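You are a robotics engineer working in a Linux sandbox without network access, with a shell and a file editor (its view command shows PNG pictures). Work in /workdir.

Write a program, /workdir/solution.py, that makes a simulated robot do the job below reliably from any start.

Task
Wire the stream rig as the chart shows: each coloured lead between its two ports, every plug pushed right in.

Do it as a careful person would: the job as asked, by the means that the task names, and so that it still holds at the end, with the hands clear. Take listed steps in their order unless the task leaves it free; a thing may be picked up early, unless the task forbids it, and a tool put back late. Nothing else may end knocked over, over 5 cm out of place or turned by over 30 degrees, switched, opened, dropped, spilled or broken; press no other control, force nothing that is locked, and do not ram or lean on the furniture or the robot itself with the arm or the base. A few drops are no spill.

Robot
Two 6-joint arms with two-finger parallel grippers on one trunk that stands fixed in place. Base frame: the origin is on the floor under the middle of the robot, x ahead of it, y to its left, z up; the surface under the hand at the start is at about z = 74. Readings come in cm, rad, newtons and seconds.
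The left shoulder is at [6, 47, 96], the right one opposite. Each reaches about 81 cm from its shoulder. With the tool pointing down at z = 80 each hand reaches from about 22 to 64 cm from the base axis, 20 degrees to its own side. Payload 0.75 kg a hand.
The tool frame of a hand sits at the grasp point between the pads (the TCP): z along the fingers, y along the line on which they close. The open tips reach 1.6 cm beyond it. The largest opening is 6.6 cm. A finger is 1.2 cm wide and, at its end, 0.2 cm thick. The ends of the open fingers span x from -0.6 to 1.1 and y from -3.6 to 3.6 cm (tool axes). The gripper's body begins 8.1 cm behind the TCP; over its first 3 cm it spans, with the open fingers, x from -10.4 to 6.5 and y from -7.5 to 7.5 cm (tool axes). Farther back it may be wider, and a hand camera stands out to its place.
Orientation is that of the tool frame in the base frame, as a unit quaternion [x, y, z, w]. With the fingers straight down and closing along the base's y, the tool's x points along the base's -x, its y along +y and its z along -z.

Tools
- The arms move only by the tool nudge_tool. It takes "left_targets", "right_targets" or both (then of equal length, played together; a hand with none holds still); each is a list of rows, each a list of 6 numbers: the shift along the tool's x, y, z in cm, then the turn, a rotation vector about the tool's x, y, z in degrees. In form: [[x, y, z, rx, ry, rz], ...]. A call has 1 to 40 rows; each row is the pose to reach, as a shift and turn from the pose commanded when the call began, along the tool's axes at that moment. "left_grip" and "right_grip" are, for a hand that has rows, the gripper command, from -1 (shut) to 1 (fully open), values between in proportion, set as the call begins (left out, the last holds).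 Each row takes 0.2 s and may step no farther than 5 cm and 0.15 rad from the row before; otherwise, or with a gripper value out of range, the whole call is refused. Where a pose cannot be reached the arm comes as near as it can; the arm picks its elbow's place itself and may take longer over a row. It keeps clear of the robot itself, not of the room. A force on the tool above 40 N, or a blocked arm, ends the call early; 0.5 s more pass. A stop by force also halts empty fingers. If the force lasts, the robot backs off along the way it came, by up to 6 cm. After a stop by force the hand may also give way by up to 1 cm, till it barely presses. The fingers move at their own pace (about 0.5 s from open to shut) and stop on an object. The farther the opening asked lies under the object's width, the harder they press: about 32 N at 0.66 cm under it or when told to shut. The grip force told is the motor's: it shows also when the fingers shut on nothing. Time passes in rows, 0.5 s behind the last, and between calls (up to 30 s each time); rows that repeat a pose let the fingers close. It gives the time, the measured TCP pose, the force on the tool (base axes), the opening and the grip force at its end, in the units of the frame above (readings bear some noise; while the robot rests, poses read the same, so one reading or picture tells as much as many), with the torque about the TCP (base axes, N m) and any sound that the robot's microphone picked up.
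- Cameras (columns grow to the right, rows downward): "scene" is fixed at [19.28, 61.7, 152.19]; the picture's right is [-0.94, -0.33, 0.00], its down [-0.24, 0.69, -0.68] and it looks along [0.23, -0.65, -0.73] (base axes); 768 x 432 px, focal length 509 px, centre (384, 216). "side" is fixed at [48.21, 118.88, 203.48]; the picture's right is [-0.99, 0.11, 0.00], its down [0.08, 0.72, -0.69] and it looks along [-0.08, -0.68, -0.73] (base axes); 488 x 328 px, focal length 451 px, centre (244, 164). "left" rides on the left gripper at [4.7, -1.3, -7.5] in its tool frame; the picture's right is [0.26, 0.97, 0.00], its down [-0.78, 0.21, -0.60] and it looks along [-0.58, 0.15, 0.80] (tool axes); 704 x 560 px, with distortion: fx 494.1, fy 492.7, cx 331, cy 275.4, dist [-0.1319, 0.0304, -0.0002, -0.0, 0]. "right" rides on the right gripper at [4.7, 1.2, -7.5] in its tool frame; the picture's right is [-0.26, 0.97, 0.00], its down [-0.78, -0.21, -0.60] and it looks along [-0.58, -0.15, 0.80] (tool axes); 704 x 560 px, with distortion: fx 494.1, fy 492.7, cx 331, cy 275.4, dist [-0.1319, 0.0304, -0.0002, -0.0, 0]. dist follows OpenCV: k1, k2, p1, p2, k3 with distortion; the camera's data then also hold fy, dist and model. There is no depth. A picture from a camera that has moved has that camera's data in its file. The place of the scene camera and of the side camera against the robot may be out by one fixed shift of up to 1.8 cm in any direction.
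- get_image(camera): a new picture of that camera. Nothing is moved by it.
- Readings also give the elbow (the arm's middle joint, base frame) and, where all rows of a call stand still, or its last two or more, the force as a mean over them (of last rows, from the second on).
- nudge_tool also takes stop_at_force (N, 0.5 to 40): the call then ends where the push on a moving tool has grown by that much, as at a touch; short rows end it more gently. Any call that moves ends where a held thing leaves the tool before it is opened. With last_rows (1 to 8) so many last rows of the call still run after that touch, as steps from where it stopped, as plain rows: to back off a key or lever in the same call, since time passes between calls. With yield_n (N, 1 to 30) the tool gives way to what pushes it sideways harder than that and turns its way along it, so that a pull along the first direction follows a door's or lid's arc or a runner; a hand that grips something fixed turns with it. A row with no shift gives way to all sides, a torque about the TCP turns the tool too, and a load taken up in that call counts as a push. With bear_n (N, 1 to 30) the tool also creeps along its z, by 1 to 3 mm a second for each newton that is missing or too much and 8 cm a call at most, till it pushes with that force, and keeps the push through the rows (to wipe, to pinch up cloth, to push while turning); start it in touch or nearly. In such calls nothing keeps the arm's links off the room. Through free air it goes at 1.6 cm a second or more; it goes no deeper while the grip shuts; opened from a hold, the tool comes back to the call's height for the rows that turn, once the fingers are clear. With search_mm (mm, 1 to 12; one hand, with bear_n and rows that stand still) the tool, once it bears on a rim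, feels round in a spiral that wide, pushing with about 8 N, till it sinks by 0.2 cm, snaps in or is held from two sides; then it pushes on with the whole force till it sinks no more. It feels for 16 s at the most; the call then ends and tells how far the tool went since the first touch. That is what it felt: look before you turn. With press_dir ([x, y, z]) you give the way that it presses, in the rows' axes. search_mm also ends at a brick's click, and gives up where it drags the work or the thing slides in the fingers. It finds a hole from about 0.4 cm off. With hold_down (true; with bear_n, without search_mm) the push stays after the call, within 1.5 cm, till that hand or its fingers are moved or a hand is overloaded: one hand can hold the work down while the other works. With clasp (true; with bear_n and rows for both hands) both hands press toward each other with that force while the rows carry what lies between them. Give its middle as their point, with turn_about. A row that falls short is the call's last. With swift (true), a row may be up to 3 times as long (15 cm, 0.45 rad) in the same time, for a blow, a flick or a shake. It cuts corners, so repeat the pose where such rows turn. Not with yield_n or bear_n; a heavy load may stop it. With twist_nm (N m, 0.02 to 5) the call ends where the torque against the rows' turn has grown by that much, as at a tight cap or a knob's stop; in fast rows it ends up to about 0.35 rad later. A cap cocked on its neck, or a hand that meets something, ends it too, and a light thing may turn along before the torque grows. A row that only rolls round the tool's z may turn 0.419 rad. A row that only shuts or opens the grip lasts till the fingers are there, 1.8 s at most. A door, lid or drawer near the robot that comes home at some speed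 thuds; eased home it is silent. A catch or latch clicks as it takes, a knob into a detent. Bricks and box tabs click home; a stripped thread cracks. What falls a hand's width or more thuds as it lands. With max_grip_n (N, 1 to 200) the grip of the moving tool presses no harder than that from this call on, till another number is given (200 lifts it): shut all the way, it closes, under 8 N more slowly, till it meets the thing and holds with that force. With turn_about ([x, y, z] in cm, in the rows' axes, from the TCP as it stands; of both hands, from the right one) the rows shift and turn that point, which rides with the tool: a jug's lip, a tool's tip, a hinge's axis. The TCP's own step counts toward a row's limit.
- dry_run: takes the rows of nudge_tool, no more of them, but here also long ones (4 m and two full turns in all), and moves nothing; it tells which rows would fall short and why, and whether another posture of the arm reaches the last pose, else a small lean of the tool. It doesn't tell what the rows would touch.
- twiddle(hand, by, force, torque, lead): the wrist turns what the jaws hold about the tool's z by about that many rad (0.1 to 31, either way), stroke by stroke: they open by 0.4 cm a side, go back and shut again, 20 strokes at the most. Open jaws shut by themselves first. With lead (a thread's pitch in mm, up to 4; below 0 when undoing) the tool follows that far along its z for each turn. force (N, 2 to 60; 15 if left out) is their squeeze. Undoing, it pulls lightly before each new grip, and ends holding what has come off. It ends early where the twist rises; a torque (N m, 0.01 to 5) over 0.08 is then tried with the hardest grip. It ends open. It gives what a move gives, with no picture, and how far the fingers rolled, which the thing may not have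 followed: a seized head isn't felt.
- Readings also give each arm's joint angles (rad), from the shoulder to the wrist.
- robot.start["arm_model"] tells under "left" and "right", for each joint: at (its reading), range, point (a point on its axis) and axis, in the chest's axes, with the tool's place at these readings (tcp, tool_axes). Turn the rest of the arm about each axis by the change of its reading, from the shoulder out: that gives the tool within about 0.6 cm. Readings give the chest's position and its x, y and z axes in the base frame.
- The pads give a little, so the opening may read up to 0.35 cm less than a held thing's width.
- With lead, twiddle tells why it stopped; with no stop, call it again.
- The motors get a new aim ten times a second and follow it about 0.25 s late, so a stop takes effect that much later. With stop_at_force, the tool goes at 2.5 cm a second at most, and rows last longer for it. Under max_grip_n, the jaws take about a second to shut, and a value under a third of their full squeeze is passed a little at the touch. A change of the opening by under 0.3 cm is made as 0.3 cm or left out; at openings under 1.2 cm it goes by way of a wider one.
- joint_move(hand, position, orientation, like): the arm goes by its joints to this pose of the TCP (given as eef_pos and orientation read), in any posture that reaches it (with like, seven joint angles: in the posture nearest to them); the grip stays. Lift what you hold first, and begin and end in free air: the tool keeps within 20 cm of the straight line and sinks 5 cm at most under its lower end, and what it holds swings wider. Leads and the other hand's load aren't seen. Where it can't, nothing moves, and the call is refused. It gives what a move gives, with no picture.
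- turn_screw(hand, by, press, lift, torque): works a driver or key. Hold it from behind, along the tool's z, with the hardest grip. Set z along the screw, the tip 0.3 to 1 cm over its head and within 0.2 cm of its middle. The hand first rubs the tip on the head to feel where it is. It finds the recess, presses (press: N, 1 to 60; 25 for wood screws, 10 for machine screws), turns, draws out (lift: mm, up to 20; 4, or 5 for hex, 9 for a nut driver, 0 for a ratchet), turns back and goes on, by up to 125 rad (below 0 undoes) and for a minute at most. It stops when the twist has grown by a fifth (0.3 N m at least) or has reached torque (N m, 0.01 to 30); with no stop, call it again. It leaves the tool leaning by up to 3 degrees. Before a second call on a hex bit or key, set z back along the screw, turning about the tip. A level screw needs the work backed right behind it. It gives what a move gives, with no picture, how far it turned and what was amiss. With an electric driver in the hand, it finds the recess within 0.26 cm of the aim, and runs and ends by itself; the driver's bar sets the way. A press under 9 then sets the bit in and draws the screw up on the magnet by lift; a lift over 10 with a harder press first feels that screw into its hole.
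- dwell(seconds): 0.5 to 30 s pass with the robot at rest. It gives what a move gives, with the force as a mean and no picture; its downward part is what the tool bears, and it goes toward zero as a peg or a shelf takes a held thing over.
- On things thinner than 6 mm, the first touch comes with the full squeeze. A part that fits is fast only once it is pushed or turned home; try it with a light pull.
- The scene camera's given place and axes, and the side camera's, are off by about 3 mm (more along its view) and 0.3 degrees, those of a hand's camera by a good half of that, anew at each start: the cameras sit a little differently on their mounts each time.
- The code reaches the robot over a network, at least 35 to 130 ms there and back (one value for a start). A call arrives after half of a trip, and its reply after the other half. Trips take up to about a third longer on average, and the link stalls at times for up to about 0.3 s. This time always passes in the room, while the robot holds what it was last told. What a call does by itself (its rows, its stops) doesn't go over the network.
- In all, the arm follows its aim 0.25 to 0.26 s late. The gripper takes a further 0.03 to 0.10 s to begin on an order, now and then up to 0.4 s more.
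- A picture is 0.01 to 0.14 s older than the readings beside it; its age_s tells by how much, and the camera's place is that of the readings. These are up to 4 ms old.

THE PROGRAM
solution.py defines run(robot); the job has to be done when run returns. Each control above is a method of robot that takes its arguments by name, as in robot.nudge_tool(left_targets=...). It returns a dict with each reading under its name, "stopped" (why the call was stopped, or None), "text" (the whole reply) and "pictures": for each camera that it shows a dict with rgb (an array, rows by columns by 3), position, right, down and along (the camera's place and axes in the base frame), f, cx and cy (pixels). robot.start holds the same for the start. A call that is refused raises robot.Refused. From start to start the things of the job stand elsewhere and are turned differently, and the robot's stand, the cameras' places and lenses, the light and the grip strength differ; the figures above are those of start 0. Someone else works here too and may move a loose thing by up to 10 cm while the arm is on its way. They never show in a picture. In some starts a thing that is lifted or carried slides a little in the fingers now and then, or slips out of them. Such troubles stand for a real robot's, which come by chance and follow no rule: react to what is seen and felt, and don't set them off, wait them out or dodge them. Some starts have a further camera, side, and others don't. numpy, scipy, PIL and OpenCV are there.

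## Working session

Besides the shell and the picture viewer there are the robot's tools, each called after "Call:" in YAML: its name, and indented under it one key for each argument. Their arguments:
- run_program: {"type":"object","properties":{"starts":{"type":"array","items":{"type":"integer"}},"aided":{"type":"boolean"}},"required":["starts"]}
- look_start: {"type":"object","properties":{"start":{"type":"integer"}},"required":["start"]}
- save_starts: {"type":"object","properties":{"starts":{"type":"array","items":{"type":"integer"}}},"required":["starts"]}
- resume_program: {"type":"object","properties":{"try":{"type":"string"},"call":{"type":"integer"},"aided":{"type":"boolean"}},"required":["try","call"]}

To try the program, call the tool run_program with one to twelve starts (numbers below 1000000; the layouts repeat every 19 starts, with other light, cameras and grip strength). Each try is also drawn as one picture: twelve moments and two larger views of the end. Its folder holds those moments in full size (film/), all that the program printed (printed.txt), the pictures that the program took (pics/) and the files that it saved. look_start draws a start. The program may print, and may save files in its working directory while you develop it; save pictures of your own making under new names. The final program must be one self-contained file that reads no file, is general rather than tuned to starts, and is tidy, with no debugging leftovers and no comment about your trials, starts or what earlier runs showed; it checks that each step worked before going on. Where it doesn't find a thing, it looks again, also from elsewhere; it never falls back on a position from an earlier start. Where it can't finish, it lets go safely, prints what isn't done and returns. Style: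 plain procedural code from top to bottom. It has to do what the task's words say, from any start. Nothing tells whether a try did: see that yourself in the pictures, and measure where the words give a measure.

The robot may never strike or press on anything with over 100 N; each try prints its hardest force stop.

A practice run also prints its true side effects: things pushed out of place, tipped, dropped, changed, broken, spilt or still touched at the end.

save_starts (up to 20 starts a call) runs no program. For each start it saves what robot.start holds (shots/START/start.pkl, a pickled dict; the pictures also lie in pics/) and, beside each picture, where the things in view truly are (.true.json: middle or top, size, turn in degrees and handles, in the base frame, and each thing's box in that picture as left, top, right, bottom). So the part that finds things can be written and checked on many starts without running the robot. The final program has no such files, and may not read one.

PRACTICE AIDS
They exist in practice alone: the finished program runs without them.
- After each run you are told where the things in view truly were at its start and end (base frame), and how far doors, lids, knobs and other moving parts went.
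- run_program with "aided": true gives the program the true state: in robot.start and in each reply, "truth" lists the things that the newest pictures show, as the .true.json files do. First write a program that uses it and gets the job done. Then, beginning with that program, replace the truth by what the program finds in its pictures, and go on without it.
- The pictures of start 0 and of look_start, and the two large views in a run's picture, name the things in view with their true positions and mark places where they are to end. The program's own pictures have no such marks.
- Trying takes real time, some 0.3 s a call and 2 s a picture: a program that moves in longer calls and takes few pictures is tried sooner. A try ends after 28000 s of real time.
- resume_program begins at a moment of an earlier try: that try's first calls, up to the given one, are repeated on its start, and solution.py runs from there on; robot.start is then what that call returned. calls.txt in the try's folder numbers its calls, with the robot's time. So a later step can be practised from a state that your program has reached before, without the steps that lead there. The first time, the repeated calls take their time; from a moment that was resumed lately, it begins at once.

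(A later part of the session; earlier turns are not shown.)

```bash
cd /workdir; cat src/6_job.py
```

```text
CHART_SCALE = 0.531
CARRY_Z = 11.0
HOME = 0.15
PINCH = 2.4
STEPS = 50


def read_chart(views):
    """The colour of the lead at each port, from the row of plug marks on the chart; None if it can't be made out."""
    z, y = np.meshgrid(np.arange(14, 40, 0.1), np.arange(-40, 40, 0.1), indexing="ij")
    wall = np.dstack([np.full(z.shape, WALL_X), y, z])
    totals, counts = np.zeros((len(HUES), *z.shape)), np.zeros(z.shape)
    for view in views:
        _, across, up = np.moveaxis(plane_points(view["camera"], 0, WALL_X), 2, 0)
        view = tint(view, (abs(across) < 18) & (up > 12) & (up < 26))
        pixels = project(view["camera"], wall)
        seen = sample(view["free"], pixels) > 0.99
        totals += [sample(view[colour], pixels) * seen for colour in HUES]
        counts += seen
    covers = np.array([cv2.blur(total / np.maximum(counts, 1), (5, 15)) for total in totals])
    ink, unseen = covers.max(0), cv2.blur(np.float32(counts == 0), (5, 15))
    marks = np.int32(np.round([10 * CHART_SCALE * port["y"] for port in PORTS]))
    gaps = (marks[1:] + marks[:-1]) // 2
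    score = np.mean([np.roll(ink, -k, 1) for k in marks], 0) - np.mean([np.roll(ink + unseen, -k, 1) for k in gaps], 0)
    row, column = np.unravel_index(score[:, 200:-200].argmax(), score[:, 200:-200].shape)
    found = covers[:, row, column + 200 + marks]
    wiring = [list(HUES)[k] for k in found.argmax(0)]
    pairs = [[port["kind"] for port, lead in zip(PORTS, wiring) if lead == colour] for colour in set(wiring)]
    clear = (found.max(0) - np.sort(found, 0)[-2]).min() > 0.3
    return wiring if clear and all(len(kinds) == 2 and kinds[0] == kinds[1] for kinds in pairs) else None


def first_reachable(job, hand, poses):
    return next((pose for pose in poses if np.isfinite(strain(job, hand, pose, 6.6))), None)


def view_from(job, hand, x, y, z, tilt):
    """A picture from about this place, or from the nearest one that the hand can reach."""
    pose = first_reachable(job, hand, (frame(attitude(np.radians(tilt + more), -0.25 * SIDE[hand]), [x, y + SIDE[hand] * aside, z])
                                       for aside in range(0, 40, 3) for more in (0, 10, -10)))
    if pose is None:
        raise Amiss(f"the {hand} hand can't get to its lookout")
    take_turn(job, hand)
    travel(job, hand, pose, 6.6)
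    return look(job, hand)


def find_bearings(job):
    """Finds the rig, learns each arm's errors and reads the chart."""
    for hand in HANDS:
        look(job, hand)
    walls = []
    for attempt in range(3):
        for hand in HANDS:
            side = SIDE[hand]
            for x, y, z, tilt in ((-18, 12, 29, 0), (-15, 5, 14, 35), (-18, 30, 29, 0)):
                view_from(job, hand, x - 2 * attempt, side * (y + 3 * attempt), z, tilt)
            walls.append(view_from(job, hand, -15 + 2 * attempt, side * (8 + 3 * attempt), 36 - 3 * attempt, 52))
        wiring = read_chart(walls) or read_chart(walls[-2:])
        if wiring and all(sum(sighting[0] == hand for sighting in job.sightings) >= 3 for hand in HANDS):
            job.wiring = wiring
            return
    raise Amiss("the rig or its chart can't be made out")


def ports_of(job, colour):
    return [port for port, lead in enumerate(job.wiring) if lead == colour]


def seated(job, port):
    return {"colour": job.wiring[port], "kind": PORTS[port]["kind"], "pose": seat(port, job.gaps.get(port, 0)), "port": port}


def hold(kind, tilt, lift=0.2):
    """The hand's pose in the plug's frame: the pads on the body's sides, their lowest corner a little above its underside."""
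    sine, cosine, size = np.sin(tilt), np.cos(tilt), PLUGS[kind]
    z = lift - size["tall"] / 2 + 1.6 * cosine + max(0.76 * sine, -0.26 * sine)
    depth = (z - 0.25 * sine - 0.1) / cosine
    return frame(attitude(tilt), [0.25 * cosine - depth * sine - size["long"] / 2 - 0.2, 0, z])


def upright(plug):
    """The plug's pose without its roll, and no lower than the table."""
    yaw, pitch, _ = Rotation.from_matrix(plug["pose"][:3, :3]).as_euler("ZYX")
    position = plug["pose"][:3, 3] + [0, 0, max(0, PLUGS[plug["kind"]]["tall"] / 2 - middle(plug)[2])]
    return frame(Rotation.from_euler("ZY", [yaw, pitch]).as_matrix(), position)


def lookout(grasp):
    return raised(grasp @ frame(position=[1.0, 0, -7.0]), 8.0)


def beneath(job, points):
    """Whether any of these points would meet a plug that is in its port if it went straight up or down."""
    x, y, _ = points[points[:, 2] < PORT_Z + 1].T
    sizes = [(PLUGS[PORTS[port]["kind"]], PORTS[port]["y"]) for port in job.gaps]
    return any(((x > -size["long"] - BOOT - 0.2) & (abs(y - at) < size["wide"] / 2 + 0.15)).any() for size, at in sizes)


def choose_grip(job, plug, target, hands=HANDS):
    """The cheapest hand and tilt with which the plug can be both taken and brought to the target pose."""
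    kind, best = plug["kind"], (np.inf, None, None)
    wide = PLUGS[kind]["wide"]
    for hand in hands:
        for tilt in np.radians([15, 10, 20, 25, 30, 35, 40, 45, 0, -10]):
            grasp, end = upright(plug) @ hold(kind, tilt), target @ hold(kind, tilt)
            barred = middle(plug)[2] < PORT_Z - 1 and beneath(job, apply(grasp, hand_points(wide + 1.2)))
            cost = np.inf if barred else 3 * abs(tilt - np.radians(17))
            for pose, opening in ((end, wide), (grasp, wide + 1.4), (lookout(grasp), 6.6), (raised(grasp, CARRY_Z), wide),
                                  (raised(frame(position=[-3, 0, 0]) @ end, CARRY_Z), wide)):
                cost += strain(job, hand, pose, opening) if cost < best[0] else 0
            if cost < best[0]:
                best = (cost, hand, tilt)
    return best


def gap_at(job, view, port, outs):
    """How far the plug stands out of its port in this picture; None if no plug is seen there."""
    near = np.linalg.norm(view["camera"][:3, 3] - seat(port)[:3, 3]) < 30
    spread = np.diag([0.6, 0.06, 0.04, 0.02, 0.02, 0.02]) ** 2
    fits = [fit_plug(view, job.wiring[port], PORTS[port]["kind"], seat(port, out), spread, (14, 8, 5, 4) if near else (5, 4)) for out in outs]
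    fit = max(fits, key=lambda fit: fit["match"])
    return -fit["pose"][0, 3] if fit["match"] > 0.55 and fit["seen"] > 0.4 else None


def inspect(job, port):
    """Looks closely at a port and notes how far its plug stands out, or that none is in it; likewise for the ports beside it."""
    plug = seated(job, port)
    _, hand, tilt = choose_grip(job, plug, plug["pose"])
    if hand is None:
        raise Amiss(f"{PORTS[port]['name']} is out of reach")
    take_turn(job, hand)
    job.checked.discard(port)
    for aside in (0, 3):
        travel(job, hand, frame(position=[0, aside * SIDE[hand], aside]) @ lookout(seat(port) @ hold(plug["kind"], tilt)), 6.6)
        view = tint(look(job, hand))
        for other in [port] + [other for other in job.gaps if 0 < abs(PORTS[other]["y"] - PORTS[port]["y"]) < 5]:
            gap = gap_at(job, view, other, np.arange(0, PLUGS[PORTS[other]["kind"]]["tip"], 0.5))
            if gap is not None and (other == port or gap < HOME):
                job.gaps[other] = gap
                job.checked.add(other)
        if port in job.checked:
            return view
    job.gaps.pop(port, None)
    return view


def without_seated(job, view):
    hidden = np.zeros(SIZE[::-1], np.uint8)
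    for port in job.gaps:
        corners = apply(seated(job, port)["pose"], np.vstack(PARTS[PORTS[port]["kind"]][:2]) * [1, 1.2, 1.2])
        if ((corners - view["camera"][:3, 3]) @ view["camera"][:3, 2]).min() > 1:
            cv2.fillPoly(hidden, [cv2.convexHull(np.int32(project(view["camera"], corners)))], 1)
    return view | {"clear": view["clear"] & (hidden == 0)}


def note_plugs(job, views):
    """Brings the loose plugs up to date; those not seen stay where they were, with little worth. Gives the colours that lack one."""
    views, lacking = [without_seated(job, view) for view in views], []
    for colour in sorted(set(job.wiring)):
        ports = [port for port in ports_of(job, colour) if port not in job.gaps]
        fits = [fit for view in views for fit in find_plugs(view, colour, PORTS[ports[0]]["kind"])] if ports else []
        for fit in fits:
            fit["worth"] -= 0.25 * sum(blank == colour and np.linalg.norm(middle(fit) - spot) < 2 for blank, spot in job.blanks)
        known = [plug | {"worth": min(plug["worth"], 0.62)} for plug in job.loose.get(colour, [])]
        job.loose[colour] = best_plugs(fits + known, len(ports))
        lacking += [colour] * (len(job.loose[colour]) < len(ports))
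    return lacking


def search(job, colour):
    """Looks for this lead's plugs: in its ports, then over the table from nearer by, and from other places each time."""
    job.searches += 1
    for port in set(ports_of(job, colour)) - set(job.gaps):
        if colour not in note_plugs(job, [inspect(job, port)]):
            return
    near = np.mean([middle(plug)[1] for plug in job.loose[colour]] or [PORTS[port]["y"] for port in ports_of(job, colour)])
    x, aside, z, tilt = ((-22, 4, 24, 0), (-15, 0, 22, 10), (-20, -5, 16, 25))[job.searches % 3]
    for y in sorted(np.array([32, 11, -11, -32]) + aside, key=lambda y: abs(y - near)):
        view = view_from(job, "left" if y + rig_pose(job)[1, 3] > 0 else "right", x, y, z, tilt)
        if colour not in note_plugs(job, [tint(view)]):
            return


def survey(job):
    """Looks down on the table with both hands: are the seated plugs still in, and how do the leads lie? Leaves out leads not found."""
    for hand in HANDS:
        park(job, hand)
    views = [tint(look(job, hand)) for hand in HANDS]
    for port in set(job.gaps) - job.checked:
        gap = gap_at(job, views[PORTS[port]["y"] < 0], port, [job.gaps[port]])
        if gap is None or gap > 0.45:
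            inspect(job, port)
    lacking = note_plugs(job, views)
    if lacking:
        search(job, lacking[job.searches // 3 % len(lacking)])
    plugs = []
    for colour, loose in job.loose.items():
        loose = sorted(loose, key=lambda plug: middle(plug)[1])
        if len(loose) == sum(port not in job.gaps for port in ports_of(job, colour)):
            plugs += [seated(job, port) if port in job.gaps else loose.pop() | {"port": port} for port in ports_of(job, colour)]
    for plug in plugs:
        eye = views[int(middle(plug)[1] < 0)]["camera"][:3, 3]
        plug["root"] = (eye + (tail(plug) - eye) * (eye[2] - 0.45) / (eye[2] - tail(plug)[2]))[:2]
    return describe_table(views, plugs)


def crowding(table, colour):
    """How much of the table round each cell is taken by the other leads."""
    return cv2.blur(np.float32(np.max([cover for other, cover in table.covers.items() if other != colour], 0)), (17, 17))


def resting_place(job, table, plug, place):
    """A pose for the plug near this place (x, y, yaw) on the table: in reach, and as free of other leads as can be."""
    steps = np.array([(x, y, -share * place[2]) for x in (0, -1.5, 1.5, -3, -5) for y in (0, -1, 1, -2, 2) for share in (0, 0.4, 0.8)])
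    costs = 3 * crowding(table, plug["colour"])[cell_of(place + steps)] + abs(steps) @ [0.08, 0.12, 0.8]
    best = (np.inf, None)
    for k in np.argsort(costs)[:50]:
        there = plug | {"pose": lying(plug["kind"], *place + steps[k])}
        if costs[k] < best[0]:
            cost = costs[k] + 0.3 * choose_grip(job, plug, there["pose"])[0] + 0.1 * min(choose_grip(job, there, seat(plug["port"]))[0], 20)
            best = min(best, (cost, there["pose"]), key=lambda option: option[0])
    return best[1]


def find_again(job, plug, hand, tilt):
    """Goes over the plug; gives it as it is seen from there, and the picture."""
    take_turn(job, hand)
    colour, spot = plug["colour"], middle(plug)
    travel(job, hand, lookout(upright(plug) @ hold(plug["kind"], tilt)), 6.6)
    view = without_seated(job, tint(look(job, hand)))
    fits = find_plugs(view, colour, plug["kind"]) + [fit_lying(view, colour, plug["kind"], *spot[:2], heading(plug["pose"]))]
    found = best_plugs([fit for fit in fits if np.linalg.norm(middle(fit) - spot) < 2.5], 1)
    job.loose[colour] = [other for other in job.loose[colour] if np.linalg.norm(middle(other) - spot) > 1] + found
    if not found:
        job.blanks.append((colour, spot))
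        raise Amiss(f"the {colour} plug is not where it was seen")
    return plug | found[0], view


def finger_room(view, plug):
    """How far the left and the right finger may stand off the plug's sides without landing on something else."""
    reaches = np.arange(0.3, 1.7, 0.1)
    zone = finger_zone(plug, reaches)
    taken = sample(obstacles(view, HUES), project(view["camera"], zone)).reshape(zone.shape[:3]).max(2) > 0.5
    return np.clip(np.where(taken.any(1), reaches[taken.argmax(1)], 2) / 2 - 0.1, 0.3, 0.7)


def overlay(view, plug):
    """If other leads lie over the plug: where shut fingers get in under them (else None), and how far to draw it back before lifting it."""
    size, bore = PLUGS[plug["kind"]], HOLES[plug["kind"]][0] / 2
    ahead, across = np.meshgrid(np.arange(-4, 6, 0.1), np.arange(-4, 4.01, 0.1), indexing="ij")
    points = apply(upright(plug), np.dstack([ahead - size["long"] / 2, across, np.full(ahead.shape, size["tall"] / 2 + 0.2)]))
    others = obstacles(view, set(HUES) - {plug["colour"]})
    taken = (sample(others, project(view["camera"], points)) > 0.5) & ((ahead < size["long"] / 2 - 0.5) | (abs(across) > bore + 0.2))
    end, over = size["long"] / 2 + size["tip"], taken & (abs(across) < size["wide"] / 2 + 0.3)
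    distance = np.hypot(1.3 * ahead, across) + 9 * cv2.dilate(np.uint8(taken), np.ones((17, 11), np.uint8))
    entry = np.array([ahead.flat[distance.argmin()], across.flat[distance.argmin()], 0]) if (over & (abs(ahead) < 0.9)).sum() > 10 else None
    over &= (ahead > -0.9) & (ahead < end)
    crossed = min((over & (across > 0.1)).sum(), (over & (across < -0.1)).sum()) > 3
    return entry, end + 0.7 - max(0, ahead[over].min()) if crossed else 0


def take_hold(job, hand, plug, tilt, room, entry=None, lift=0.2):
    """Grips the plug by the sides of its body; with an entry, the fingers come down there shut and part what lies on the plug."""
    colour, size = plug["colour"], PLUGS[plug["kind"]]
    grasp = upright(plug) @ frame(position=[0, (room[0] - room[1]) / 2, 0]) @ hold(plug["kind"], tilt, lift)
    if entry is None:
        settle(job, hand, raised(grasp, grasp[2, 3] + 2.0), 0.2, opening=size["wide"] + sum(room))
    else:
        above = raised(grasp, grasp[2, 3] + size["tall"] + 0.15 - lift)
        beside = frame(position=upright(plug)[:3, :3] @ entry) @ above
        go(job, hand, raised(beside, beside[2, 3] + 3.5), opening=0)
        for pose in (beside, above):
            settle(job, hand, pose, 0.15, 2, 1.2)
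        grip(job, hand, size["wide"] + sum(room))
    left = settle(job, hand, grasp, 0.2, 2, 1.2)
    if left > 0.6 or not -0.3 < grip(job, hand, 0) - size["wide"] < 0.1:
        let_go(job, hand, size["wide"])
< truncated lines 280-292 >
...has this pose."""
    return pose @ inverse(job.held["pose"])


def see_held(job):
    """A picture of the plug in the fingers. Gives its true pose and the correction from true poses to the arm's reckoning."""
    hand, colour, kind, held = (job.held[key] for key in ("hand", "colour", "kind", "pose"))
    if job.reading[f"{hand}_width"] < PLUGS[kind]["wide"] - 0.5:
        raise Amiss(f"the {colour} plug slipped out")
    view = tint(look(job, hand))
    tool = view["camera"] @ inverse(mount(job, hand))
    axes = np.kron(np.eye(2), (tool @ held)[:3, :3])
    spread = axes @ np.diag([0.5, 0.2, 0.3, 0.015, 0.06, 0.012]) ** 2 @ axes.T
    fits = [fit_plug(view, colour, kind, tool @ held, spread, (20, 10, 5, 4))]
    if fits[0]["match"] < 0.8:
        fits += [fit_plug(view, colour, kind, tool @ held @ frame(turn([0, pitch, 0]), [x, 0, -1.5 * pitch]), spread, (20, 10, 5, 4))
                 for x in (-0.7, 0, 0.7) for pitch in (-0.25, 0, 0.25)]
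    best = max(fits, key=lambda fit: fit["match"])
    if best["match"] < 0.55:
        raise Amiss(f"the {colour} plug can't be made out in the fingers")
    job.held["pose"] = inverse(tool) @ best["pose"]
    return best["pose"], tool_pose(job, hand) @ inverse(tool)


def tip_of(job, trim):
    """Where the held plug's tip is, from its port's mouth."""
    pose = inverse(trim) @ tool_pose(job, job.held["hand"]) @ job.held["pose"]
    return apply(pose, [PLUGS[job.held["kind"]]["tip"], 0, 0]) - seat(job.held["port"])[:3, 3]


def before_port(job, distance):
    """The hand's pose with the plug's tip this far from its port, on a slant along which no joint has to turn back."""
    slant = 0.12 * max(0, distance - 0.6)
    pose = seat(job.held["port"], PLUGS[job.held["kind"]]["tip"] + distance)
    return carrying(job, shifted(pose, np.r_[0, -SIDE[job.held["hand"]] * slant, slant, 0, 0, 0]))


def line_up(job, aim):
    """Creeps up to the port and sets the tip into its mouth; gives the correction of poses and the joints' lag."""
    hand = job.held["hand"]
    go(job, hand, before_port(job, 3.2), 1.5)
    senses = np.sign(angles_for(job, hand, before_port(job, 0)) - angles_for(job, hand, before_port(job, 2)))
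    lag = creep(job, hand, before_port(job, 1.9), senses * PLAY, senses, 1.0)
    lag = creep(job, hand, before_port(job, 1.3), lag, senses, 0.6)
    trim = frame(position=aim) @ see_held(job)[1]
    if not np.isfinite(strain(job, hand, carrying(job, seat(job.held["port"])), PLUGS[job.held["kind"]]["wide"] - 0.3, 0.05)):
        raise Amiss(f"the {job.held['colour']} plug sits badly in the fingers")
    for distance, gain in ((0.8, 0.5), (0.35, 0.5), (-0.3, 0)):
        lag = creep(job, hand, trim @ before_port(job, distance), lag, senses, gain)
    return trim, lag


def shove(job, trim, lag):
    """Pushes the held plug straight in, harder as long as it stands still; True if it was heard to snap home."""
    hand, tip = job.held["hand"], PLUGS[job.held["kind"]]["tip"]
    force, depth = 3, tip_of(job, trim)[0]
    for _ in range(14):
        if "snap" in job.reading["text"] or force > (12 if depth < 0.3 else 29):
            break
        goal = trim @ before_port(job, -min(tip, max(depth, 0) + 0.6))
        press(job, hand, goal, job.held["pose"][:3, 3], force, lag)
        before, depth = depth, tip_of(job, trim)[0]
        force = force + 5 if depth - before < 0.2 else max(3, force - 2)
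    return "snap" in job.reading["text"]


def plug_in(job, entered):
    """Pushes the held plug home, lining it up anew as often as it sticks, and lets go of it."""
    hand, port, size = job.held["hand"], job.held["port"], PLUGS[job.held["kind"]]
    aim, jams = np.zeros(3), 0
    for _ in range(8):
        trim, lag = (see_held(job)[1], job.lag[hand]) if entered else line_up(job, aim)
        snapped = shove(job, trim, lag)
        pose = seat(port) if snapped else see_held(job)[0]
        go(job, hand, tool_pose(job, hand), 0.7)
        if pose[0, 3] > -HOME:
            job.gaps[port] = 0
            return let_go(job, hand, size["wide"])
        miss = apply(pose, [size["tip"], 0, 0]) - seat(port)[:3, 3]
        jams += miss[0] > 0.45
        entered = miss[0] > 0.45 and not entered
        if not entered:
            aim = np.clip(aim - 0.5 * miss * [0, 1, 1], -0.25, 0.25)
            go(job, hand, shifted(tool_pose(job, hand), np.r_[-miss[0] - 1.2, 0, 0, 0, 0, 0]), 1.0)
            if jams > 3 or jams > 1 and miss[0] > size["tip"] - 0.6:
                break
    raise Amiss(f"the {job.held['colour']} plug did not go into {PORTS[port]['name']}")


def put_down(job, place=None):
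    """Lays the held plug on the table, at the given place or else under the hand and clear of the rig."""
    plug, hand = job.held, job.held["hand"]
    if job.reading[f"{hand}_width"] > 0.5:
        now = tool_pose(job, hand) @ plug["pose"]
        place = lying(plug["kind"], min(now[0, 3] - 1.5, -9), now[1, 3], heading(now)) if place is None else place
        goal = carrying(job, place)
        swing(job, hand, raised(goal, tool_pose(job, hand)[2, 3]))
        settle(job, hand, raised(goal, goal[2, 3] + 0.15), 0.3, 2, 1.5)
        job.loose[plug["colour"]].append(plug | {"pose": place, "worth": 0.62})
    let_go(job, hand, PLUGS[plug["kind"]]["wide"])


def course(line, k):
    return np.arctan2(*(line[k + 3] - line[k - 3])[::-1])


def choose_pinch(job, table, colour, line, stations, route_from):
    """The cheapest hand and route for pinching a cable at one of these points of its line, given with their costs."""
    others = np.max([cover for other, cover in table.covers.items() if other != colour], 0)
    options, best = [], (np.inf, None, None)
    for k, extra in stations:
        zone = apply(lying("JACK", *line[k], course(line, k)), np.mgrid[-2.4:-0.7:0.2, -1.6:1.7:0.2, :1].reshape(3, -1).T)
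        extra += 12 * others[cell_of(zone)].mean() + 3 * (1 - table.covers[colour][cell_of(line[k])]) + 20 * max(0, TABLE_EDGE + 0.5 - line[k, 0])
        options += [(extra + 1.5 * tilt, k, tilt, yaw) for tilt in np.radians([0, 15, 30, 42]) for yaw in (0, np.pi)]
    for extra, k, tilt, yaw in sorted(options):
        route = route_from(k, lying("JACK", *line[k], course(line, k) + yaw) @ hold("JACK", tilt, 0))
        for hand in HANDS:
            cost = np.inf if beneath(job, apply(route[0], hand_points(PINCH))) else extra
            for pose in route:
                cost += strain(job, hand, pose, PINCH) / 2 if cost < best[0] else 0
            if cost < best[0]:
                best = (cost, hand, route)
    return best


def take_cable(job, colour, hand, route):
    """Sets the fingertips on the table either side of a cable, pinches it and takes it along the route; back, if the way is barred."""
    take_turn(job, hand)
    job.checked.clear()
    travel(job, hand, raised(route[0], route[0][2, 3] + 3), PINCH)
    settle(job, hand, raised(route[0], route[0][2, 3] + 0.9), 0.25, 2, 1.2)
    nudge(job, hand, [np.r_[-0.12 * k * route[0][2, :3], 0, 0, 0].tolist() for k in range(1, 12)], stop_at_force=10)
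    passed = [raised(route[0], route[0][2, 3] + 1)]
    try:
        if not 0.15 < grip(job, hand, 0) < 0.55:
            passed = []
            raise Amiss(f"the {colour} cable was not pinched properly")
        job.loose[colour] = []
        for pose in route[1:]:
            swing(job, hand, pose, 2.0)
            passed.append(pose)
    except Amiss:
        for pose in passed[::-1] if job.reading[f"{hand}_width"] > 0.15 else []:
            swing(job, hand, pose, 2.0)
        raise
    finally:
        let_go(job, hand, 0.7)


def carry_route(line, k, grasp, y):
    """From a grasp at this point of a lead: up over its plugs, across to y, and down backward so that the plugs come to face the rig."""
    half = len(line) // 2
    ahead, hang = line[[half - 60, half + 60]].mean(0) - line[half], CELL * max(k, len(line) - k) - 1.7
    axis, held = np.arctan2(ahead[1], ahead[0]), frame(position=[*-line[k], 0]) @ grasp
    up = [frame(turn([0, lean, 0]), [min(line[k, 0] + way * np.cos(axis), -13), line[k, 1] + way * np.sin(axis), z])
          for way, z, lean in ((2, 7, 0), (7, 15, -0.2), (12, hang + 5, -0.4))]
    down = [frame(turn([0, lean, 0]) @ turn([0, 0, -axis]), [APEX_X + way, y, z])
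            for way, z, lean in ((13, hang + 5, -0.4), (hang - 1, hang + 1, -0.4), (hang - 7, hang - 3.5, -0.2), (5, 9, 0), (0, 1, 0))]
    return [grasp] + [pose @ held for pose in up + down]


def carry(job, table, colour, y):
    """Lifts a whole lead by its middle and lays it down at y, or as far toward there as one hand can take it."""
    line, plugs = table.lines[colour], [plug for plug in table.plugs if plug["colour"] == colour]
    half = len(line) // 2
    job.carries[colour] += 1
    if line[half, 0] < TABLE_EDGE - 0.5:
        plug = min(plugs, key=lambda plug: middle(plug)[0] + 5 * job.misses[plug["port"]])
        return move_plug(job, table, plug, np.array([min(middle(plug)[0] + 4 + 1.4 * (APEX_X - line[half, 0]), -7), middle(plug)[1], heading(plug["pose"])]))
    stations = [(k, abs(k - half) / 4) for k in range(half - 15, half + 16, 3)]
    for share in (1, 0.8, 0.6, 0.4):
        goal = line[half, 1] + share * (y - line[half, 1])
        _, hand, route = choose_pinch(job, table, colour, line, stations, lambda k, grasp: carry_route(line, k, grasp, goal))
        if hand:
            take_cable(job, colour, hand, route)
            for plug in plugs:
                job.misses[plug["port"]] = 0
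            return
    job.carries[colour] += 3
    raise Amiss(f"the {colour} lead can't be carried")


def tug(job, table, plug):
    """Draws a plug that can't be taken as it lies straight and into the open by its cable."""
    colour, shift = plug["colour"], -6 if middle(plug)[0] > -14 else 4
    line = table.lines[colour][::1 if plug["port"] == ports_of(job, colour)[0] else -1]

    def route_from(k, grasp):
        motion = frame(turn([0, 0, np.clip(-course(line[::-1], len(line) - 1 - k), -1, 1)]), [max(line[k, 0] + shift, APEX_X), line[k, 1], 1])
        return [grasp, raised(grasp, grasp[2, 3] + 1), motion @ frame(position=[*-line[k], 0]) @ grasp]
    _, hand, route = choose_pinch(job, table, colour, line, [(k, k / 20) for k in range(40, 100, 5)], route_from)
    if hand is None:
        raise Amiss(f"the {colour} lead is out of reach")
    take_cable(job, colour, hand, route)


def move_plug(job, table, plug, place=None):
    """Takes a loose plug to its port or to the given place on the table; one that is hard to take is first laid better."""
    colour, port, size = plug["colour"], plug["port"], PLUGS[plug["kind"]]
    awkward, y, home = job.misses[port] % 3, middle(plug)[1], PORTS[port]["y"]
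    if place is None and (awkward or choose_grip(job, plug, seat(port))[1] is None):
        place = np.array([LAID_X, np.median([y + np.clip(home - y, -3, 3), home, -rig_pose(job)[1, 3]]), 0.5 * heading(plug["pose"])])
    target = seat(port) if place is None else resting_place(job, table, plug, place)
    if target is None or awkward == 2 or abs(plug["pose"][2, 2]) < 0.5 and not awkward:
        job.misses[port] += 1
        return tug(job, table, plug)
    plug, view = find_again(job, plug, *choose_grip(job, plug, target)[1:])
    job.misses[port] += 1
    _, hand, tilt = choose_grip(job, plug, target, [view["hand"]])
    if hand is None:
        raise Amiss(f"the {colour} plug is out of reach")
    entry, back = overlay(view, plug)
    while back < 6 and beneath(job, apply(upright(plug), np.mgrid[-size["long"]:size["tip"] + 0.4:0.3, -0.8:0.9:0.8, :1].reshape(3, -1).T - [back, 0, 0])):
        back += 0.5
    job.checked.clear()
    take_hold(job, hand, plug, tilt, finger_room(view, plug), entry, 0.6 if awkward else 0.2)
    job.misses[port] = 0
    job.loose[colour] = [other for other in job.loose[colour] if np.linalg.norm(middle(other) - middle(plug)) > 1]
    if back:
        go(job, hand, frame(position=upright(plug)[:3, :3] @ [-back, 0, 0.1]) @ tool_pose(job, hand), 1.5)
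    go(job, hand, raised(tool_pose(job, hand), CARRY_Z), 2.0)
    if place is not None:
        return put_down(job, target)
    swing(job, hand, raised(before_port(job, 4), CARRY_Z))
    plug_in(job, False)
    inspect(job, port)


def push_again(job, port):
    """Takes hold of a plug that stands out of its port and pushes it home."""
    inspect(job, port)
    if job.gaps.get(port, 0) > HOME:
        plug = seated(job, port)
        _, hand, tilt = choose_grip(job, plug, seat(port))
        if hand is None:
            raise Amiss(f"{PORTS[port]['name']} is out of reach")
        take_turn(job, hand)
        travel(job, hand, lookout(plug["pose"] @ hold(plug["kind"], tilt)))
        take_hold(job, hand, plug, tilt, (0.55, 0.55))
        del job.gaps[port]
        job.checked.clear()
        plug_in(job, True)
        inspect(job, port)


def next_step(job):
    """Does whatever comes next; True once every plug has been seen to be home."""
    ajar = [port for port, gap in job.gaps.items() if gap > HOME]
    unchecked = sorted(set(job.gaps) - job.checked)
    if job.wiring is None:
        find_bearings(job)
    elif ajar:
        push_again(job, ajar[0])
    elif len(job.gaps) < len(PORTS):
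        table = survey(job)
        for plug, y in plan(job, table)[:1]:
            if y is None:
                move_plug(job, table, plug)
            else:
                carry(job, table, plug["colour"], y)
    elif unchecked:
        inspect(job, unchecked[unchecked[1:2] == [unchecked[0] + 1]])
    else:
        return True


def recover(job):
    """Lays down what is held, or else just lets go of it."""
    if job.held:
        hand = job.held["hand"]
        try:
            put_down(job)
        except Amiss:
            grip(job, hand, 3.2)
            job.held = None


def withdraw(job):
    """Takes both hands up and clear of the work."""
    for hand in HANDS:
        try:
            park(job, hand)
        except Amiss as trouble:
            print(f"The {hand} hand could not be parked: {trouble}.")


def run(robot):
    job = SimpleNamespace(robot=robot, reading=robot.start, arms={hand: load_arm(robot.start, hand) for hand in HANDS},
                          lag={hand: np.zeros(6) for hand in HANDS}, errors=np.zeros(28), doubt=np.diag(PRIOR ** 2), sightings=[],
                          wiring=None, gaps={}, checked=set(), loose={}, blanks=[], held=None, misses=Counter(), carries=Counter(), searches=0)
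    done, last_trouble = False, None
    for _ in range(STEPS):
        try:
            done = next_step(job)
        except Amiss as trouble:
            last_trouble = trouble
            recover(job)
        if done:
            break
    withdraw(job)
    if done:
        print("Every plug was seen to be home in its port.")
    else:
        print("Not done:", ", ".join(port["name"] for k, port in enumerate(PORTS) if job.gaps.get(k, 1) > HOME) or "the last check",
              f"(last trouble: {last_trouble}).")
```

```bash
cd /workdir; sed -n 274,296p src/6_job.py; cat src/4_table.py; ls runs | tail -12; ls dev
```

```text
        for pose in (beside, above):
            settle(job, hand, pose, 0.15, 2, 1.2)
        grip(job, hand, size["wide"] + sum(room))
    left = settle(job, hand, grasp, 0.2, 2, 1.2)
    if left > 0.6 or not -0.3 < grip(job, hand, 0) - size["wide"] < 0.1:
        let_go(job, hand, size["wide"])
        raise Amiss(f"the {colour} plug was not gripped properly")
    held = inverse(tool_pose(job, hand)) @ upright(plug)
    job.held = plug | {"hand": hand, "pose": frame(attitude(np.arctan2(held[2, 0], -held[0, 0])).T, held[:3, 3] * [1, 0, 1])}


def let_go(job, hand, wide):
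    grip(job, hand, wide + 1.1)
    job.held = None
    go(job, hand, shifted(tool_pose(job, hand), np.r_[-0.5, 0, 3, 0, 0, 0]), 1.5)


def carrying(job, pose):
    """The hand's pose at which the held plug has this pose."""
    return pose @ inverse(job.held["pose"])


def see_held(job):
CELL, TABLE_EDGE = 0.2, -27.5
TABLE = np.dstack([*np.meshgrid(np.arange(-38, 0, CELL), np.arange(-50, 50, CELL), indexing="ij"), np.full((190, 500), 0.45)])


def seat(port, out=0.0):
    return frame(position=[-out, PORTS[port]["y"], PORT_Z])


def cell_of(points):
    cells = np.int32(np.round((np.asarray(points)[..., :2] - TABLE[0, 0, :2]) / CELL))
    return tuple(np.moveaxis(np.clip(cells, 0, np.array(TABLE.shape[:2]) - 1), -1, 0))


def map_table(views, colours):
    """For each colour, how much of each cell of the table it covers in the nearest view; and which cells were in sight."""
    covers, nearest = dict.fromkeys(colours, 0), np.inf
    for view in views:
        pixels, distance = project(view["camera"], TABLE), np.linalg.norm(TABLE - view["camera"][:3, 3], axis=2)
        better = (sample(view["free"], pixels) > 0.99) & (TABLE[..., 0] > TABLE_EDGE) & (distance < nearest)
        covers = {colour: np.where(better, sample(view[colour], pixels), covers[colour]) for colour in colours}
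        nearest = np.where(better, distance, nearest)
    return covers, np.isfinite(nearest)


def heading(pose):
    return np.arctan2(pose[1, 0], pose[0, 0])


def trace(toll, start, course, end):
    """The smooth line of about a lead's length from the start to the end that costs least toll, in steps of 0.5 cm."""
    bends = np.array([0, -0.07, 0.07, -0.2, 0.2, -0.42, 0.42])
    lines, courses, costs, best = start[None, None], np.array([course]), np.zeros(1), (np.inf, None)
    for count in range(1, 72):
        parents, courses = np.repeat(np.arange(len(costs)), len(bends)), (courses[:, None] + bends).ravel()
        points = lines[parents, -1] + 0.5 * np.c_[np.cos(courses), np.sin(courses)]
        costs = (costs[:, None] + 2 * bends ** 2).ravel() + toll[cell_of(points)]
        left = np.linalg.norm(end - points, axis=1)
        veer = abs((np.arctan2(*(end - points).T[::-1]) - courses + np.pi) % (2 * np.pi) - np.pi)
        order = np.argsort(costs + np.maximum(0, left + veer * np.minimum(left / 4, 2) - (33 - count / 2)))
        keys = np.int64(np.c_[points / 0.25, courses / 0.2] + 500) @ [1, 1000, 1000000]
        keep = order[np.sort(np.unique(keys[order], return_index=True)[1])[:700]]
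        lines, courses, costs = np.concatenate([lines[parents[keep]], points[keep, None]], 1), courses[keep], costs[keep]
        totals = costs + 4 * left[keep] + 0.5 * max(0, 54 - count)
        if totals.min() < best[0]:
            best = (totals.min(), lines[totals.argmin()])
    return best[1]


def follow_lead(covers, seen, plugs):
    """A lead's line from tip to tip, in steps of one cell, and how surely it is uppermost at each point."""
    own, anything = covers[plugs[0]["colour"]], np.max(list(covers.values()), 0)
    toll = np.where(seen, 0.6 * (1 - own) + 1.4 * (1 - anything), 0.4)
    cable = trace(toll, plugs[0]["root"], heading(plugs[0]["pose"]) + np.pi, plugs[1]["root"])
    cable = np.transpose([np.interp(np.arange(0, len(cable) - 1, CELL / 0.5), np.arange(len(cable)), column) for column in cable.T])
    size = PLUGS[plugs[0]["kind"]]
    stations = np.arange(size["tip"], -size["long"] - BOOT, -CELL)
    first, second = (np.array([along(plug, station) - tail(plug) for station in stations])[:, :2] + plug["root"] for plug in plugs)
    line = np.vstack([first, cable, second[::-1]])
    bare = np.r_[stations > -0.4, np.zeros(len(cable), bool), stations[::-1] > -0.4]
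    shown = cv2.erode(np.float32(np.where(seen[cell_of(line)] & ~bare, own[cell_of(line)], 0.6)), np.ones((3, 1), np.uint8)).ravel()
    return line, np.full(len(line), 0.6) if plugs[0]["colour"] == "black" else shown


def crossings(first, second):
    """For each place where two leads' lines cross, how much better the first shows there than the second."""
    (a, a_shown), (b, b_shown) = first, second
    a_step, b_step, between = np.diff(a, axis=0)[:, None], np.diff(b, axis=0)[None], b[None, :-1] - a[:-1, None]
    area, on_a, on_b = (u[..., 0] * v[..., 1] - u[..., 1] * v[..., 0] + 1e-12 for u, v in ((a_step, b_step), (between, b_step), (between, a_step)))
    return [a_shown[i:i + 2].min() - b_shown[j:j + 2].min() for i, j in zip(*np.nonzero((abs(on_a / area - 0.5) < 0.5) & (abs(on_b / area - 0.5) < 0.5)))]


def finger_zone(plug, reach):
    """Points beside the middle of a plug's body where the fingertips go, by side, distance from the body and place along it."""
    size = PLUGS[plug["kind"]]
    side, out, ahead = np.meshgrid([1, -1], size["wide"] / 2 + reach, np.linspace(-0.9, 0.5, 5) - size["long"] / 2, indexing="ij")
    level = frame(turn([0, 0, heading(plug["pose"])]), [*plug["pose"][:2, 3], 0.45])
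    return apply(level, np.stack([ahead, side * out, 0 * out], -1))


def describe_table(views, plugs):
    """How the leads lie: the colour maps, each lead's line, which lead lies under which, and which crowds each plug."""
    covers, seen = map_table(views, HUES)
    leads = [follow_lead(covers, seen, plugs[k:k + 2]) for k in range(0, len(plugs), 2)]
    under, crowded = np.zeros((len(leads),) * 2, bool), np.zeros((len(plugs), len(leads)))
    for a, b in zip(*np.nonzero(1 - np.eye(len(leads)))):
        margins = crossings(leads[a], leads[b])
        under[a, b] = sum(margins) < 0 or min(margins, default=0) < -0.2
    for k, plug in enumerate(plugs):
        zone = np.vstack([finger_zone(plug, np.array([0.1, 0.4, 0.7])).reshape(-1, 3), middle(plug)])
        gaps = [np.linalg.norm(line[:, None] - zone[:, :2], axis=2).min(1) - 0.5 * (abs(np.arange(len(line)) - len(line) / 2) > 80) for line, _ in leads]
        crowded[k] = [np.clip(1.5 - 2 * gap.min(), 0, 1) * (lead != k // 2) for lead, gap in enumerate(gaps)]
    lines = {plug["colour"]: line for plug, (line, _) in zip(plugs[::2], leads)}
    return SimpleNamespace(plugs=plugs, covers=covers, seen=seen, lines=lines, under=under, crowded=crowded)
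022_start1
022_start13
022_start14
022_start16
023_start1
023_start13
023_start14
023_start16
024_start1
024_start13
024_start14
024_start16
__pycache__
a1.py
a2.py
a3.py
arm.py
ba0.pkl
cache_0.pkl
cache_1.pkl
cache_10.pkl
cache_11.pkl
cache_12.pkl
cache_13.pkl
cache_14.pkl
cache_15.pkl
cache_16.pkl
cache_17.pkl
cache_18.pkl
cache_2.pkl
cache_3.pkl
cache_4.pkl
cache_5.pkl
cache_6.pkl
cache_7.pkl
cache_8.pkl
cache_9.pkl
cal4.pkl
cal8.pkl
core.py
dbg.py
exp1.py
exp2.py
exp3.py
exp4.py
exp5.py
fing.py
ins.py
jobs.pkl
letters.pkl
lib.py
m_003_start0.pkl
meas.py
mont.py
p_003_start0.pkl
plug.py
rl.py
sfm.py
sfm2.py
show.py
sm.py
sol.py
startviews.pkl
t_all.py
t_b2.py
t_blk.py
t_cal.py
t_chart.py
t_col.py
t_cov.py
t_cr.py
t_fit.py
t_fr.py
t_fr2.py
t_ik.py
t_lay.py
t_lk.py
t_loc.py
t_ov.py
t_ov2.py
t_ovl.py
t_pk.py
t_pl.py
t_plan.py
t_shape.py
t_shots.py
t_tab.py
t_tip.py
t_top.py
t_un.py
t_x.py
tb.py
tex0.png
tex1.png
tex2.png
top.py
words.py
words2.py
```

```bash
cd /workdir; cat src/3_plug.py; cat dev/sm.py dev/ins.py dev/exp5.py
```

```text
HUES = {"red": 3, "orange": 25, "yellow": 48, "green": 133, "blue": 220, "purple": 271, "black": None}
PLUGS = {"LAN": dict(long=2.58, wide=1.51, tall=1.41, edge=0.2, tip=1.15),
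         "USB": dict(long=2.97, wide=1.68, tall=1.12, edge=0.17, tip=0.92),
         "VIDEO": dict(long=2.97, wide=2.08, tall=1.2, edge=0.19, tip=0.92),
         "JACK": dict(long=3.18, wide=1.5, tall=1.5, edge=0.1, tip=3.0)}
BOOT = 0.9


def ring(x, radius):
    return [(x, radius * np.cos(a), radius * np.sin(a)) for a in np.arange(32) * np.pi / 16]


def plug_parts(kind):
    """Point clouds of the body, the boot and the cable's start; the origin is the body's front and x runs along the tip."""
    size = PLUGS[kind]
    edge, back = size["edge"], -size["long"]
    ends = (-edge, back + edge)
    if kind == "JACK":
        core = np.vstack([ring(x, size["wide"] / 2 - edge) for x in ends])
    else:
        core = np.array([(x, y * (size["wide"] / 2 - edge), z * (size["tall"] / 2 - edge)) for x in ends for y in (-1, 1) for z in (-1, 1)])
    ball = np.vstack([ring(np.sin(a), np.cos(a)) for a in np.linspace(-np.pi / 2, np.pi / 2, 9) * 0.999])
    end = back - BOOT
    return (core[(core @ ball.T).argmax(0)] + edge * ball, np.vstack([ring(back, 0.41), ring(end, 0.28)]),
            np.vstack([ring(end + 0.1, 0.28), ring(end - 0.6, 0.4)]))


PARTS = {kind: plug_parts(kind) for kind in PLUGS}


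def colour_map(hsv, colour):
    """How much of each pixel a thing of this colour covers, from 0 to 1."""
    hue, saturation, value = hsv
    if colour == "black":
        amount = np.log(0.68 / np.clip(value, 0.27, 0.68)) * (saturation < 0.4)
        solid, floor = (value < 0.56) & (saturation < 0.3), 0.55
    else:
        off = abs((hue - HUES[colour] + 180) % 360 - 180) / (11 if HUES[colour] < 60 else 22)
        amount = saturation * value * np.clip(2.5 - 1.5 * off, 0, 1)
        solid, floor = (off < 1) & (saturation > 0.4) & (value > 0.2), 0.15
    near = np.ones((7, 7), np.uint8)
    return amount / np.maximum(cv2.dilate(amount, near), floor) * cv2.dilate(np.uint8(solid), near)


def tint(view, blank=None):
    """Adds a map for each lead's colour to the view, taken against a blank surface (the table, if no mask is given)."""
    if blank is None:
        x, y, _ = np.moveaxis(plane_points(view["camera"], 2, 0.0), 2, 0)
        blank = (x < -0.5) & (x > -20) & (abs(y) < 43)
    blank = blank & view["free"] & (np.ptp(view["rgb"], axis=2) < 0.3 * view["grey"])
    white = np.median(view["rgb"][blank], 0) if blank.sum() > 2000 else np.full(3, 115.0)
    hsv = cv2.split(cv2.cvtColor(np.float32(cv2.GaussianBlur(np.maximum(view["rgb"], 0), (0, 0), 0.8) / white), cv2.COLOR_RGB2HSV))
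    covers = {colour: colour_map(hsv, colour) for colour in HUES}
    return view | covers | {"leads": np.max(list(covers.values()), 0), "dark": np.uint8((hsv[2] < 0.34) & (hsv[1] < 0.2))}


def obstacles(view, colours):
    """Where leads of these colours surely are, shadows and the rig left out."""
    deep = cv2.dilate(cv2.erode(view["dark"], np.ones((3, 3), np.uint8)), np.ones((9, 9), np.uint8))
    found = np.any([view[colour] * (deep if colour == "black" else 1) > 0.5 for colour in colours], 0)
    return cv2.morphologyEx(np.uint8(found & (plane_points(view["camera"], 2, 0)[..., 0] < -0.7)), cv2.MORPH_OPEN, np.ones((5, 5), np.uint8))


def sample(picture, pixels, outside=0):
    pixels = np.float32(pixels).reshape(-1, pixels.shape[-2], 2)
    return cv2.remap(np.float32(picture), pixels, None, cv2.INTER_LINEAR, borderValue=outside)


def outline(parts, eye):
    """Points along the outline of body and boot, as an eye at this pose in the plug's frame sees it, with their normals."""
    hulls = []
    for cloud in parts:
        pixels = np.float32(project(eye, cloud))
        order = cv2.convexHull(pixels, returnPoints=False)[:, 0]
        hulls.append((cloud[np.r_[order, order[0]]], pixels[np.r_[order, order[0]]]))
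    points, normals = [], []
    for (cloud, pixels), count in zip(hulls, (90, 36)):
        way = np.r_[0, np.cumsum(np.linalg.norm(np.diff(pixels, axis=0), axis=1))]
        stations = (np.arange(count) + 0.5) / count * way[-1]
        along = np.diff(pixels, axis=0)[np.searchsorted(way, stations) - 1]
        normal = along[:, ::-1] * [1, -1] / np.linalg.norm(along, axis=1)[:, None]
        spots = np.transpose([np.interp(stations, way, column) for column in cloud.T])
        probes = project(eye, spots) + 2.5 * normal
        clear = [all(cv2.pointPolygonTest(other, tuple(probe), True) < -1 for _, other in hulls) for probe in probes]
        points.append(spots[clear])
        normals.append(normal[clear])
    return np.vstack(points), np.vstack(normals)


def find_edges(view, cover, pixels, normals, reach):
    """How far out along each normal the colour ends, how sharply, and whether the fingers leave that place in sight."""
    steps = np.arange(-reach - 3, reach + 4)
    lines = pixels[:, None] + normals[:, None] * steps[:, None]
    profile, free = sample(cover, lines), sample(view["clear"], lines) > 0.99
    windows = np.lib.stride_tricks.sliding_window_view
    drops = windows(profile, 7, 1) @ np.array([1, 1, 1, 0, -1, -1, -1]) / 3 * windows(free, 7, 1).all(2)
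    best = (drops * (1 - 0.3 * abs(steps[3:-3]) / reach))[:, 1:-1].argmax(1) + 1
    a, b, c = (drops[np.arange(len(best)), best + k] for k in (-1, 0, 1))
    fine = np.clip((a - c) / np.minimum(2 * (a - 2 * b + c), -1e-6), -0.5, 0.5)
    return best - reach + fine, b, free[:, reach:reach + 7].all(1)


def fit_plug(view, colour, kind, guess, spread, reaches=(14, 8, 5, 4)):
    """Lays the plug's outline on the coloured patch; gives the pose, the share of the outline that matched and the doubt."""
    stiffness, pose, cover = np.linalg.inv(spread), guess, view[colour]
    for reach in reaches:
        points, normals = outline(PARTS[kind], inverse(pose) @ view["camera"])
        pixels = project(view["camera"], apply(pose, points))
        offsets, sharpness, seen = find_edges(view, cover, pixels, normals, reach)
        edges = pixels + normals * offsets[:, None]
        for tolerance in (reach, reach / 2, reach / 3):
            spots = apply(pose, points)
            now = project(view["camera"], spots)
            misses = ((edges - now) * normals).sum(1)
            outward = ((project(view["camera"], spots + 1e-4 * np.eye(3)[:, None]) - now) * normals).sum(2).T / 1e-4
            slopes = np.c_[outward, np.cross(spots - pose[:3, 3], outward)]
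            weights = seen * (sharpness > 0.35) / (1 + (misses / tolerance) ** 2) ** 2 / 2.0 ** 2
            pull = slopes.T @ (weights * misses) - stiffness @ step_between(guess, pose)
            pose = shifted(pose, np.linalg.solve(slopes.T @ (slopes * weights[:, None]) + stiffness, pull))
    matched = seen & (sharpness > 0.35) & (abs(misses) < 1.8)
    rim = pixels - 1.5 * normals
    seen &= matched | (sample(view["leads"], rim)[0] < sample(cover, rim)[0] + 0.5)
    return {"colour": colour, "kind": kind, "pose": pose, "match": matched.sum() / max(seen.sum(), 1), "seen": seen.mean()}


def lying(kind, x, y, yaw, on_edge=False):
    """The pose of a plug that lies on the table with its middle at this place."""
    size = PLUGS[kind]
    centre = frame(turn([0, 0, yaw]) @ turn([on_edge * np.pi / 2, 0, 0]), [x, y, size["wide" if on_edge else "tall"] / 2])
    return centre @ frame(position=[size["long"] / 2, 0, 0])


def along(plug, distance):
    return apply(plug["pose"], [distance, 0, 0])


def middle(plug):
    return along(plug, -PLUGS[plug["kind"]]["long"] / 2)


def tail(plug):
    return along(plug, -PLUGS[plug["kind"]]["long"] - BOOT)


def fit_lying(view, colour, kind, x, y, yaw, on_edge=False):
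    """Fits a plug that lies about this middle; its worth also counts a cable behind it and none before it."""
    half, axes = PLUGS[kind]["long"] / 2, np.kron(np.eye(2), turn([0, 0, yaw]))
    guess = lying(kind, x, y, yaw, on_edge)
    near = np.linalg.norm(guess[:3, 3] - view["camera"][:3, 3]) < 30
    fit = fit_plug(view, colour, kind, guess, axes @ np.diag([1.0, 1.0, 0.1, 0.05, 0.05, 0.3]) ** 2 @ axes.T, (14, 8, 5, 4) if near else (7, 4, 4))
    spots = [along(fit, distance) for distance in np.r_[1.2, 1.4, 1.6, -2 * half - np.array([0.6, 1.0, 1.4]), -half + np.array([-1, 0, 1])]]
    before, behind, body = sample(view[colour], project(view["camera"], spots)).reshape(3, 3).mean(1)
    return fit | {"worth": fit["match"] * min(1, fit["seen"] / 0.7) + 0.2 * (behind - before + body - 2) - 0.08 * on_edge}


def find_plugs(view, colour, kind):
    """The patches of this colour in the view that may be plugs lying on the table."""
    size = PLUGS[kind]
    x, y = np.meshgrid(np.arange(-32, 3, 0.2), np.arange(-50, 50, 0.2), indexing="ij")
    pixels = project(view["camera"], np.dstack([x, y, np.full(x.shape, size["tall"] / 2)]))
    top = sample(np.clip(2 * view[colour] - 0.2, 0, 1) * view["clear"], pixels) * (x < 0) * (x > -29) * (abs(y) < 46)
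    rows, columns = np.nonzero(cv2.blur(top, (7, 7)) > 0.5)
    if not len(rows):
        return []
    area = np.s_[max(0, rows.min() - 25):rows.max() + 25, max(0, columns.min() - 25):columns.max() + 25]
    x, y, top = x[area], y[area], top[area]
    u, v = np.meshgrid(*[np.arange(-20, 21) * 0.2] * 2, indexing="ij")
    yaws, scores = np.arange(24) * np.pi / 12, []
    for yaw in yaws:
        ahead, across = u * np.cos(yaw) + v * np.sin(yaw), abs(v * np.cos(yaw) - u * np.sin(yaw))
        beyond = np.maximum(abs(ahead) - size["long"] / 2, across - size["wide"] / 2)
        rear = (ahead < 0) & (ahead > -size["long"] / 2 - 1.8)
        body, boot, around = beyond < 0, rear & (across < 0.3) & (beyond > 0), (beyond > 0.3) & (beyond < 1) & ~(rear & (across < 0.6))
        kernel = 0.8 * body / body.sum() + 0.2 * boot / boot.sum() - around / around.sum()
        scores.append(cv2.filter2D(top, -1, np.float32(kernel), borderType=cv2.BORDER_CONSTANT))
    best, found = np.max(scores, 0), []
    for _ in range(5):
        spot = np.unravel_index(best.argmax(), best.shape)
        if best[spot] < 0.5:
            break
        yaw, fits = yaws[np.argmax([score[spot] for score in scores])], []
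        for flip, on_edge in ((0, False), (np.pi, False), (0, True), (np.pi, True))[:2 if kind == "JACK" else 4]:
            if all(fit["worth"] < 0.88 for fit in fits):
                fits.append(fit_lying(view, colour, kind, x[spot], y[spot], yaw + flip, on_edge))
        found.append(max(fits, key=lambda fit: fit["worth"]))
        best[np.hypot(x - x[spot], y - y[spot]) < 1.9] = 0
    return found


def best_plugs(fits, count):
    kept = []
    for fit in sorted(fits, key=lambda fit: -fit["worth"]):
        if fit["worth"] > 0.5 and all(np.linalg.norm((middle(fit) - middle(other))[:2]) > 1.3 for other in kept):
            kept.append(fit)
    return kept[:count]
import sys,re,glob
import os; N=int(os.environ.get('N',40)); A=int(os.environ.get('A',0))
for tag in sys.argv[1:]:
    f=sorted(glob.glob('/workdir/runs/*'+tag))[-1]+'/trace.txt'; print('####',tag); out=[]; pic=''; tw=''
    for l in open(f):
        l=l.strip()
        if l.startswith('plan'): tw='#'+l.split('#')[1].split()[0]+' '+l.split('| un')[1].strip().replace(' ',',')
        elif l.startswith('=='): out.append(l[3:].replace('carry ','')+' '+tw)
        elif not out: continue
        elif l.startswith('take'): out[-1]+=' '+l.split()[1][0]+l.split()[2]
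        elif l.startswith('pinch'): out[-1]+=' '+l.split()[1][0]
        elif l.startswith('overlay'): out[-1]+=' ov'+l[7:].replace(' False','')
        elif l.startswith('drag'): out[-1]+=' DRAG'+l[5:]
        elif l.startswith('put'): out[-1]+=' put'+l[4:]
        elif l.startswith('pic'): pic=l.split()[1]
        elif l.startswith('shove'): out[-1]+=' +' if l.endswith('True') else ' -'
        elif l.startswith('!!'): out[-1]+=f' [{pic}:'+re.sub(r'^the \w+ (plug|hand|cable|lead) ','',l[9:])[:34]+']'
        elif l.startswith('gap near') and (l.split()[4]=='None' or float(l.split()[4])>.15): out[-1]+=f' gap{l.split()[3]}={l.split()[4]}'
        elif l.startswith('gap far'): out[-1]+=f' far{l.split()[3]}'
        elif 'lacking' in l and not l.endswith('[]'): out[-1]+=' lack'+l.split('lacking')[1].replace("'",'').strip()
        if 'heard' in l and 'snap' not in l: out[-1]+=' <'+l.split('heard:')[1].split('|')[0].strip()[:12].replace(' ','_')+'>'
    for o in out[A:N]:
        w=[]; [w.append(x) for x in o.split() if x not in w or x in '+-']
        print(re.sub(r' gap\d+=None',' g0',' '.join(w)).replace('was not gripped properly','grip').replace('was not pinched properly','pinch').replace('is not where it was seen','gone').replace('stopped in row','stop').replace(' hand): the','')[:170])
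import sys,re,glob
f=sorted(glob.glob('/workdir/runs/*'+sys.argv[1]))[-1]+'/trace.txt'; a,b=float(sys.argv[2]),float(sys.argv[3]); t=0
pat=sys.argv[4] if len(sys.argv)>4 else '.'
for l in open(f):
    m=re.match(r'\s+([\d.]+) ',l) or re.match(r'== (\d+)s',l)
    if m: t=float(m.group(1))
    if a<=t<=b and not l.startswith('   loose') and re.search(pat,l): print(re.sub(r' +',' ',l.rstrip()).replace('connect/','').replace('[ ','[')[:190])

def _main(robot):
    job = SimpleNamespace(robot=robot, reading=robot.start, arms={hand: load_arm(robot.start, hand) for hand in HANDS},
                          lag={hand: np.zeros(6) for hand in HANDS}, errors=np.zeros(28), doubt=np.diag(PRIOR ** 2), sightings=[],
                          wiring=None, gaps={}, checked=set(), loose={}, blanks=[], held=None, misses=Counter(), carries=Counter(), searches=0)
    find_bearings(job)
    for colour, y in (("blue", 37), ("black", 28), ("red", 18), ("yellow", 7), ("orange", -12), ("green", -22), ("green", -22), ("orange", -34), (None, 0)):
        table = survey(job)
        _a_plan([], job, table)
        if colour in table.lines:
            try:
                carry(job, table, colour, y)
            except Amiss:
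                recover(job)
    withdraw(job)
```

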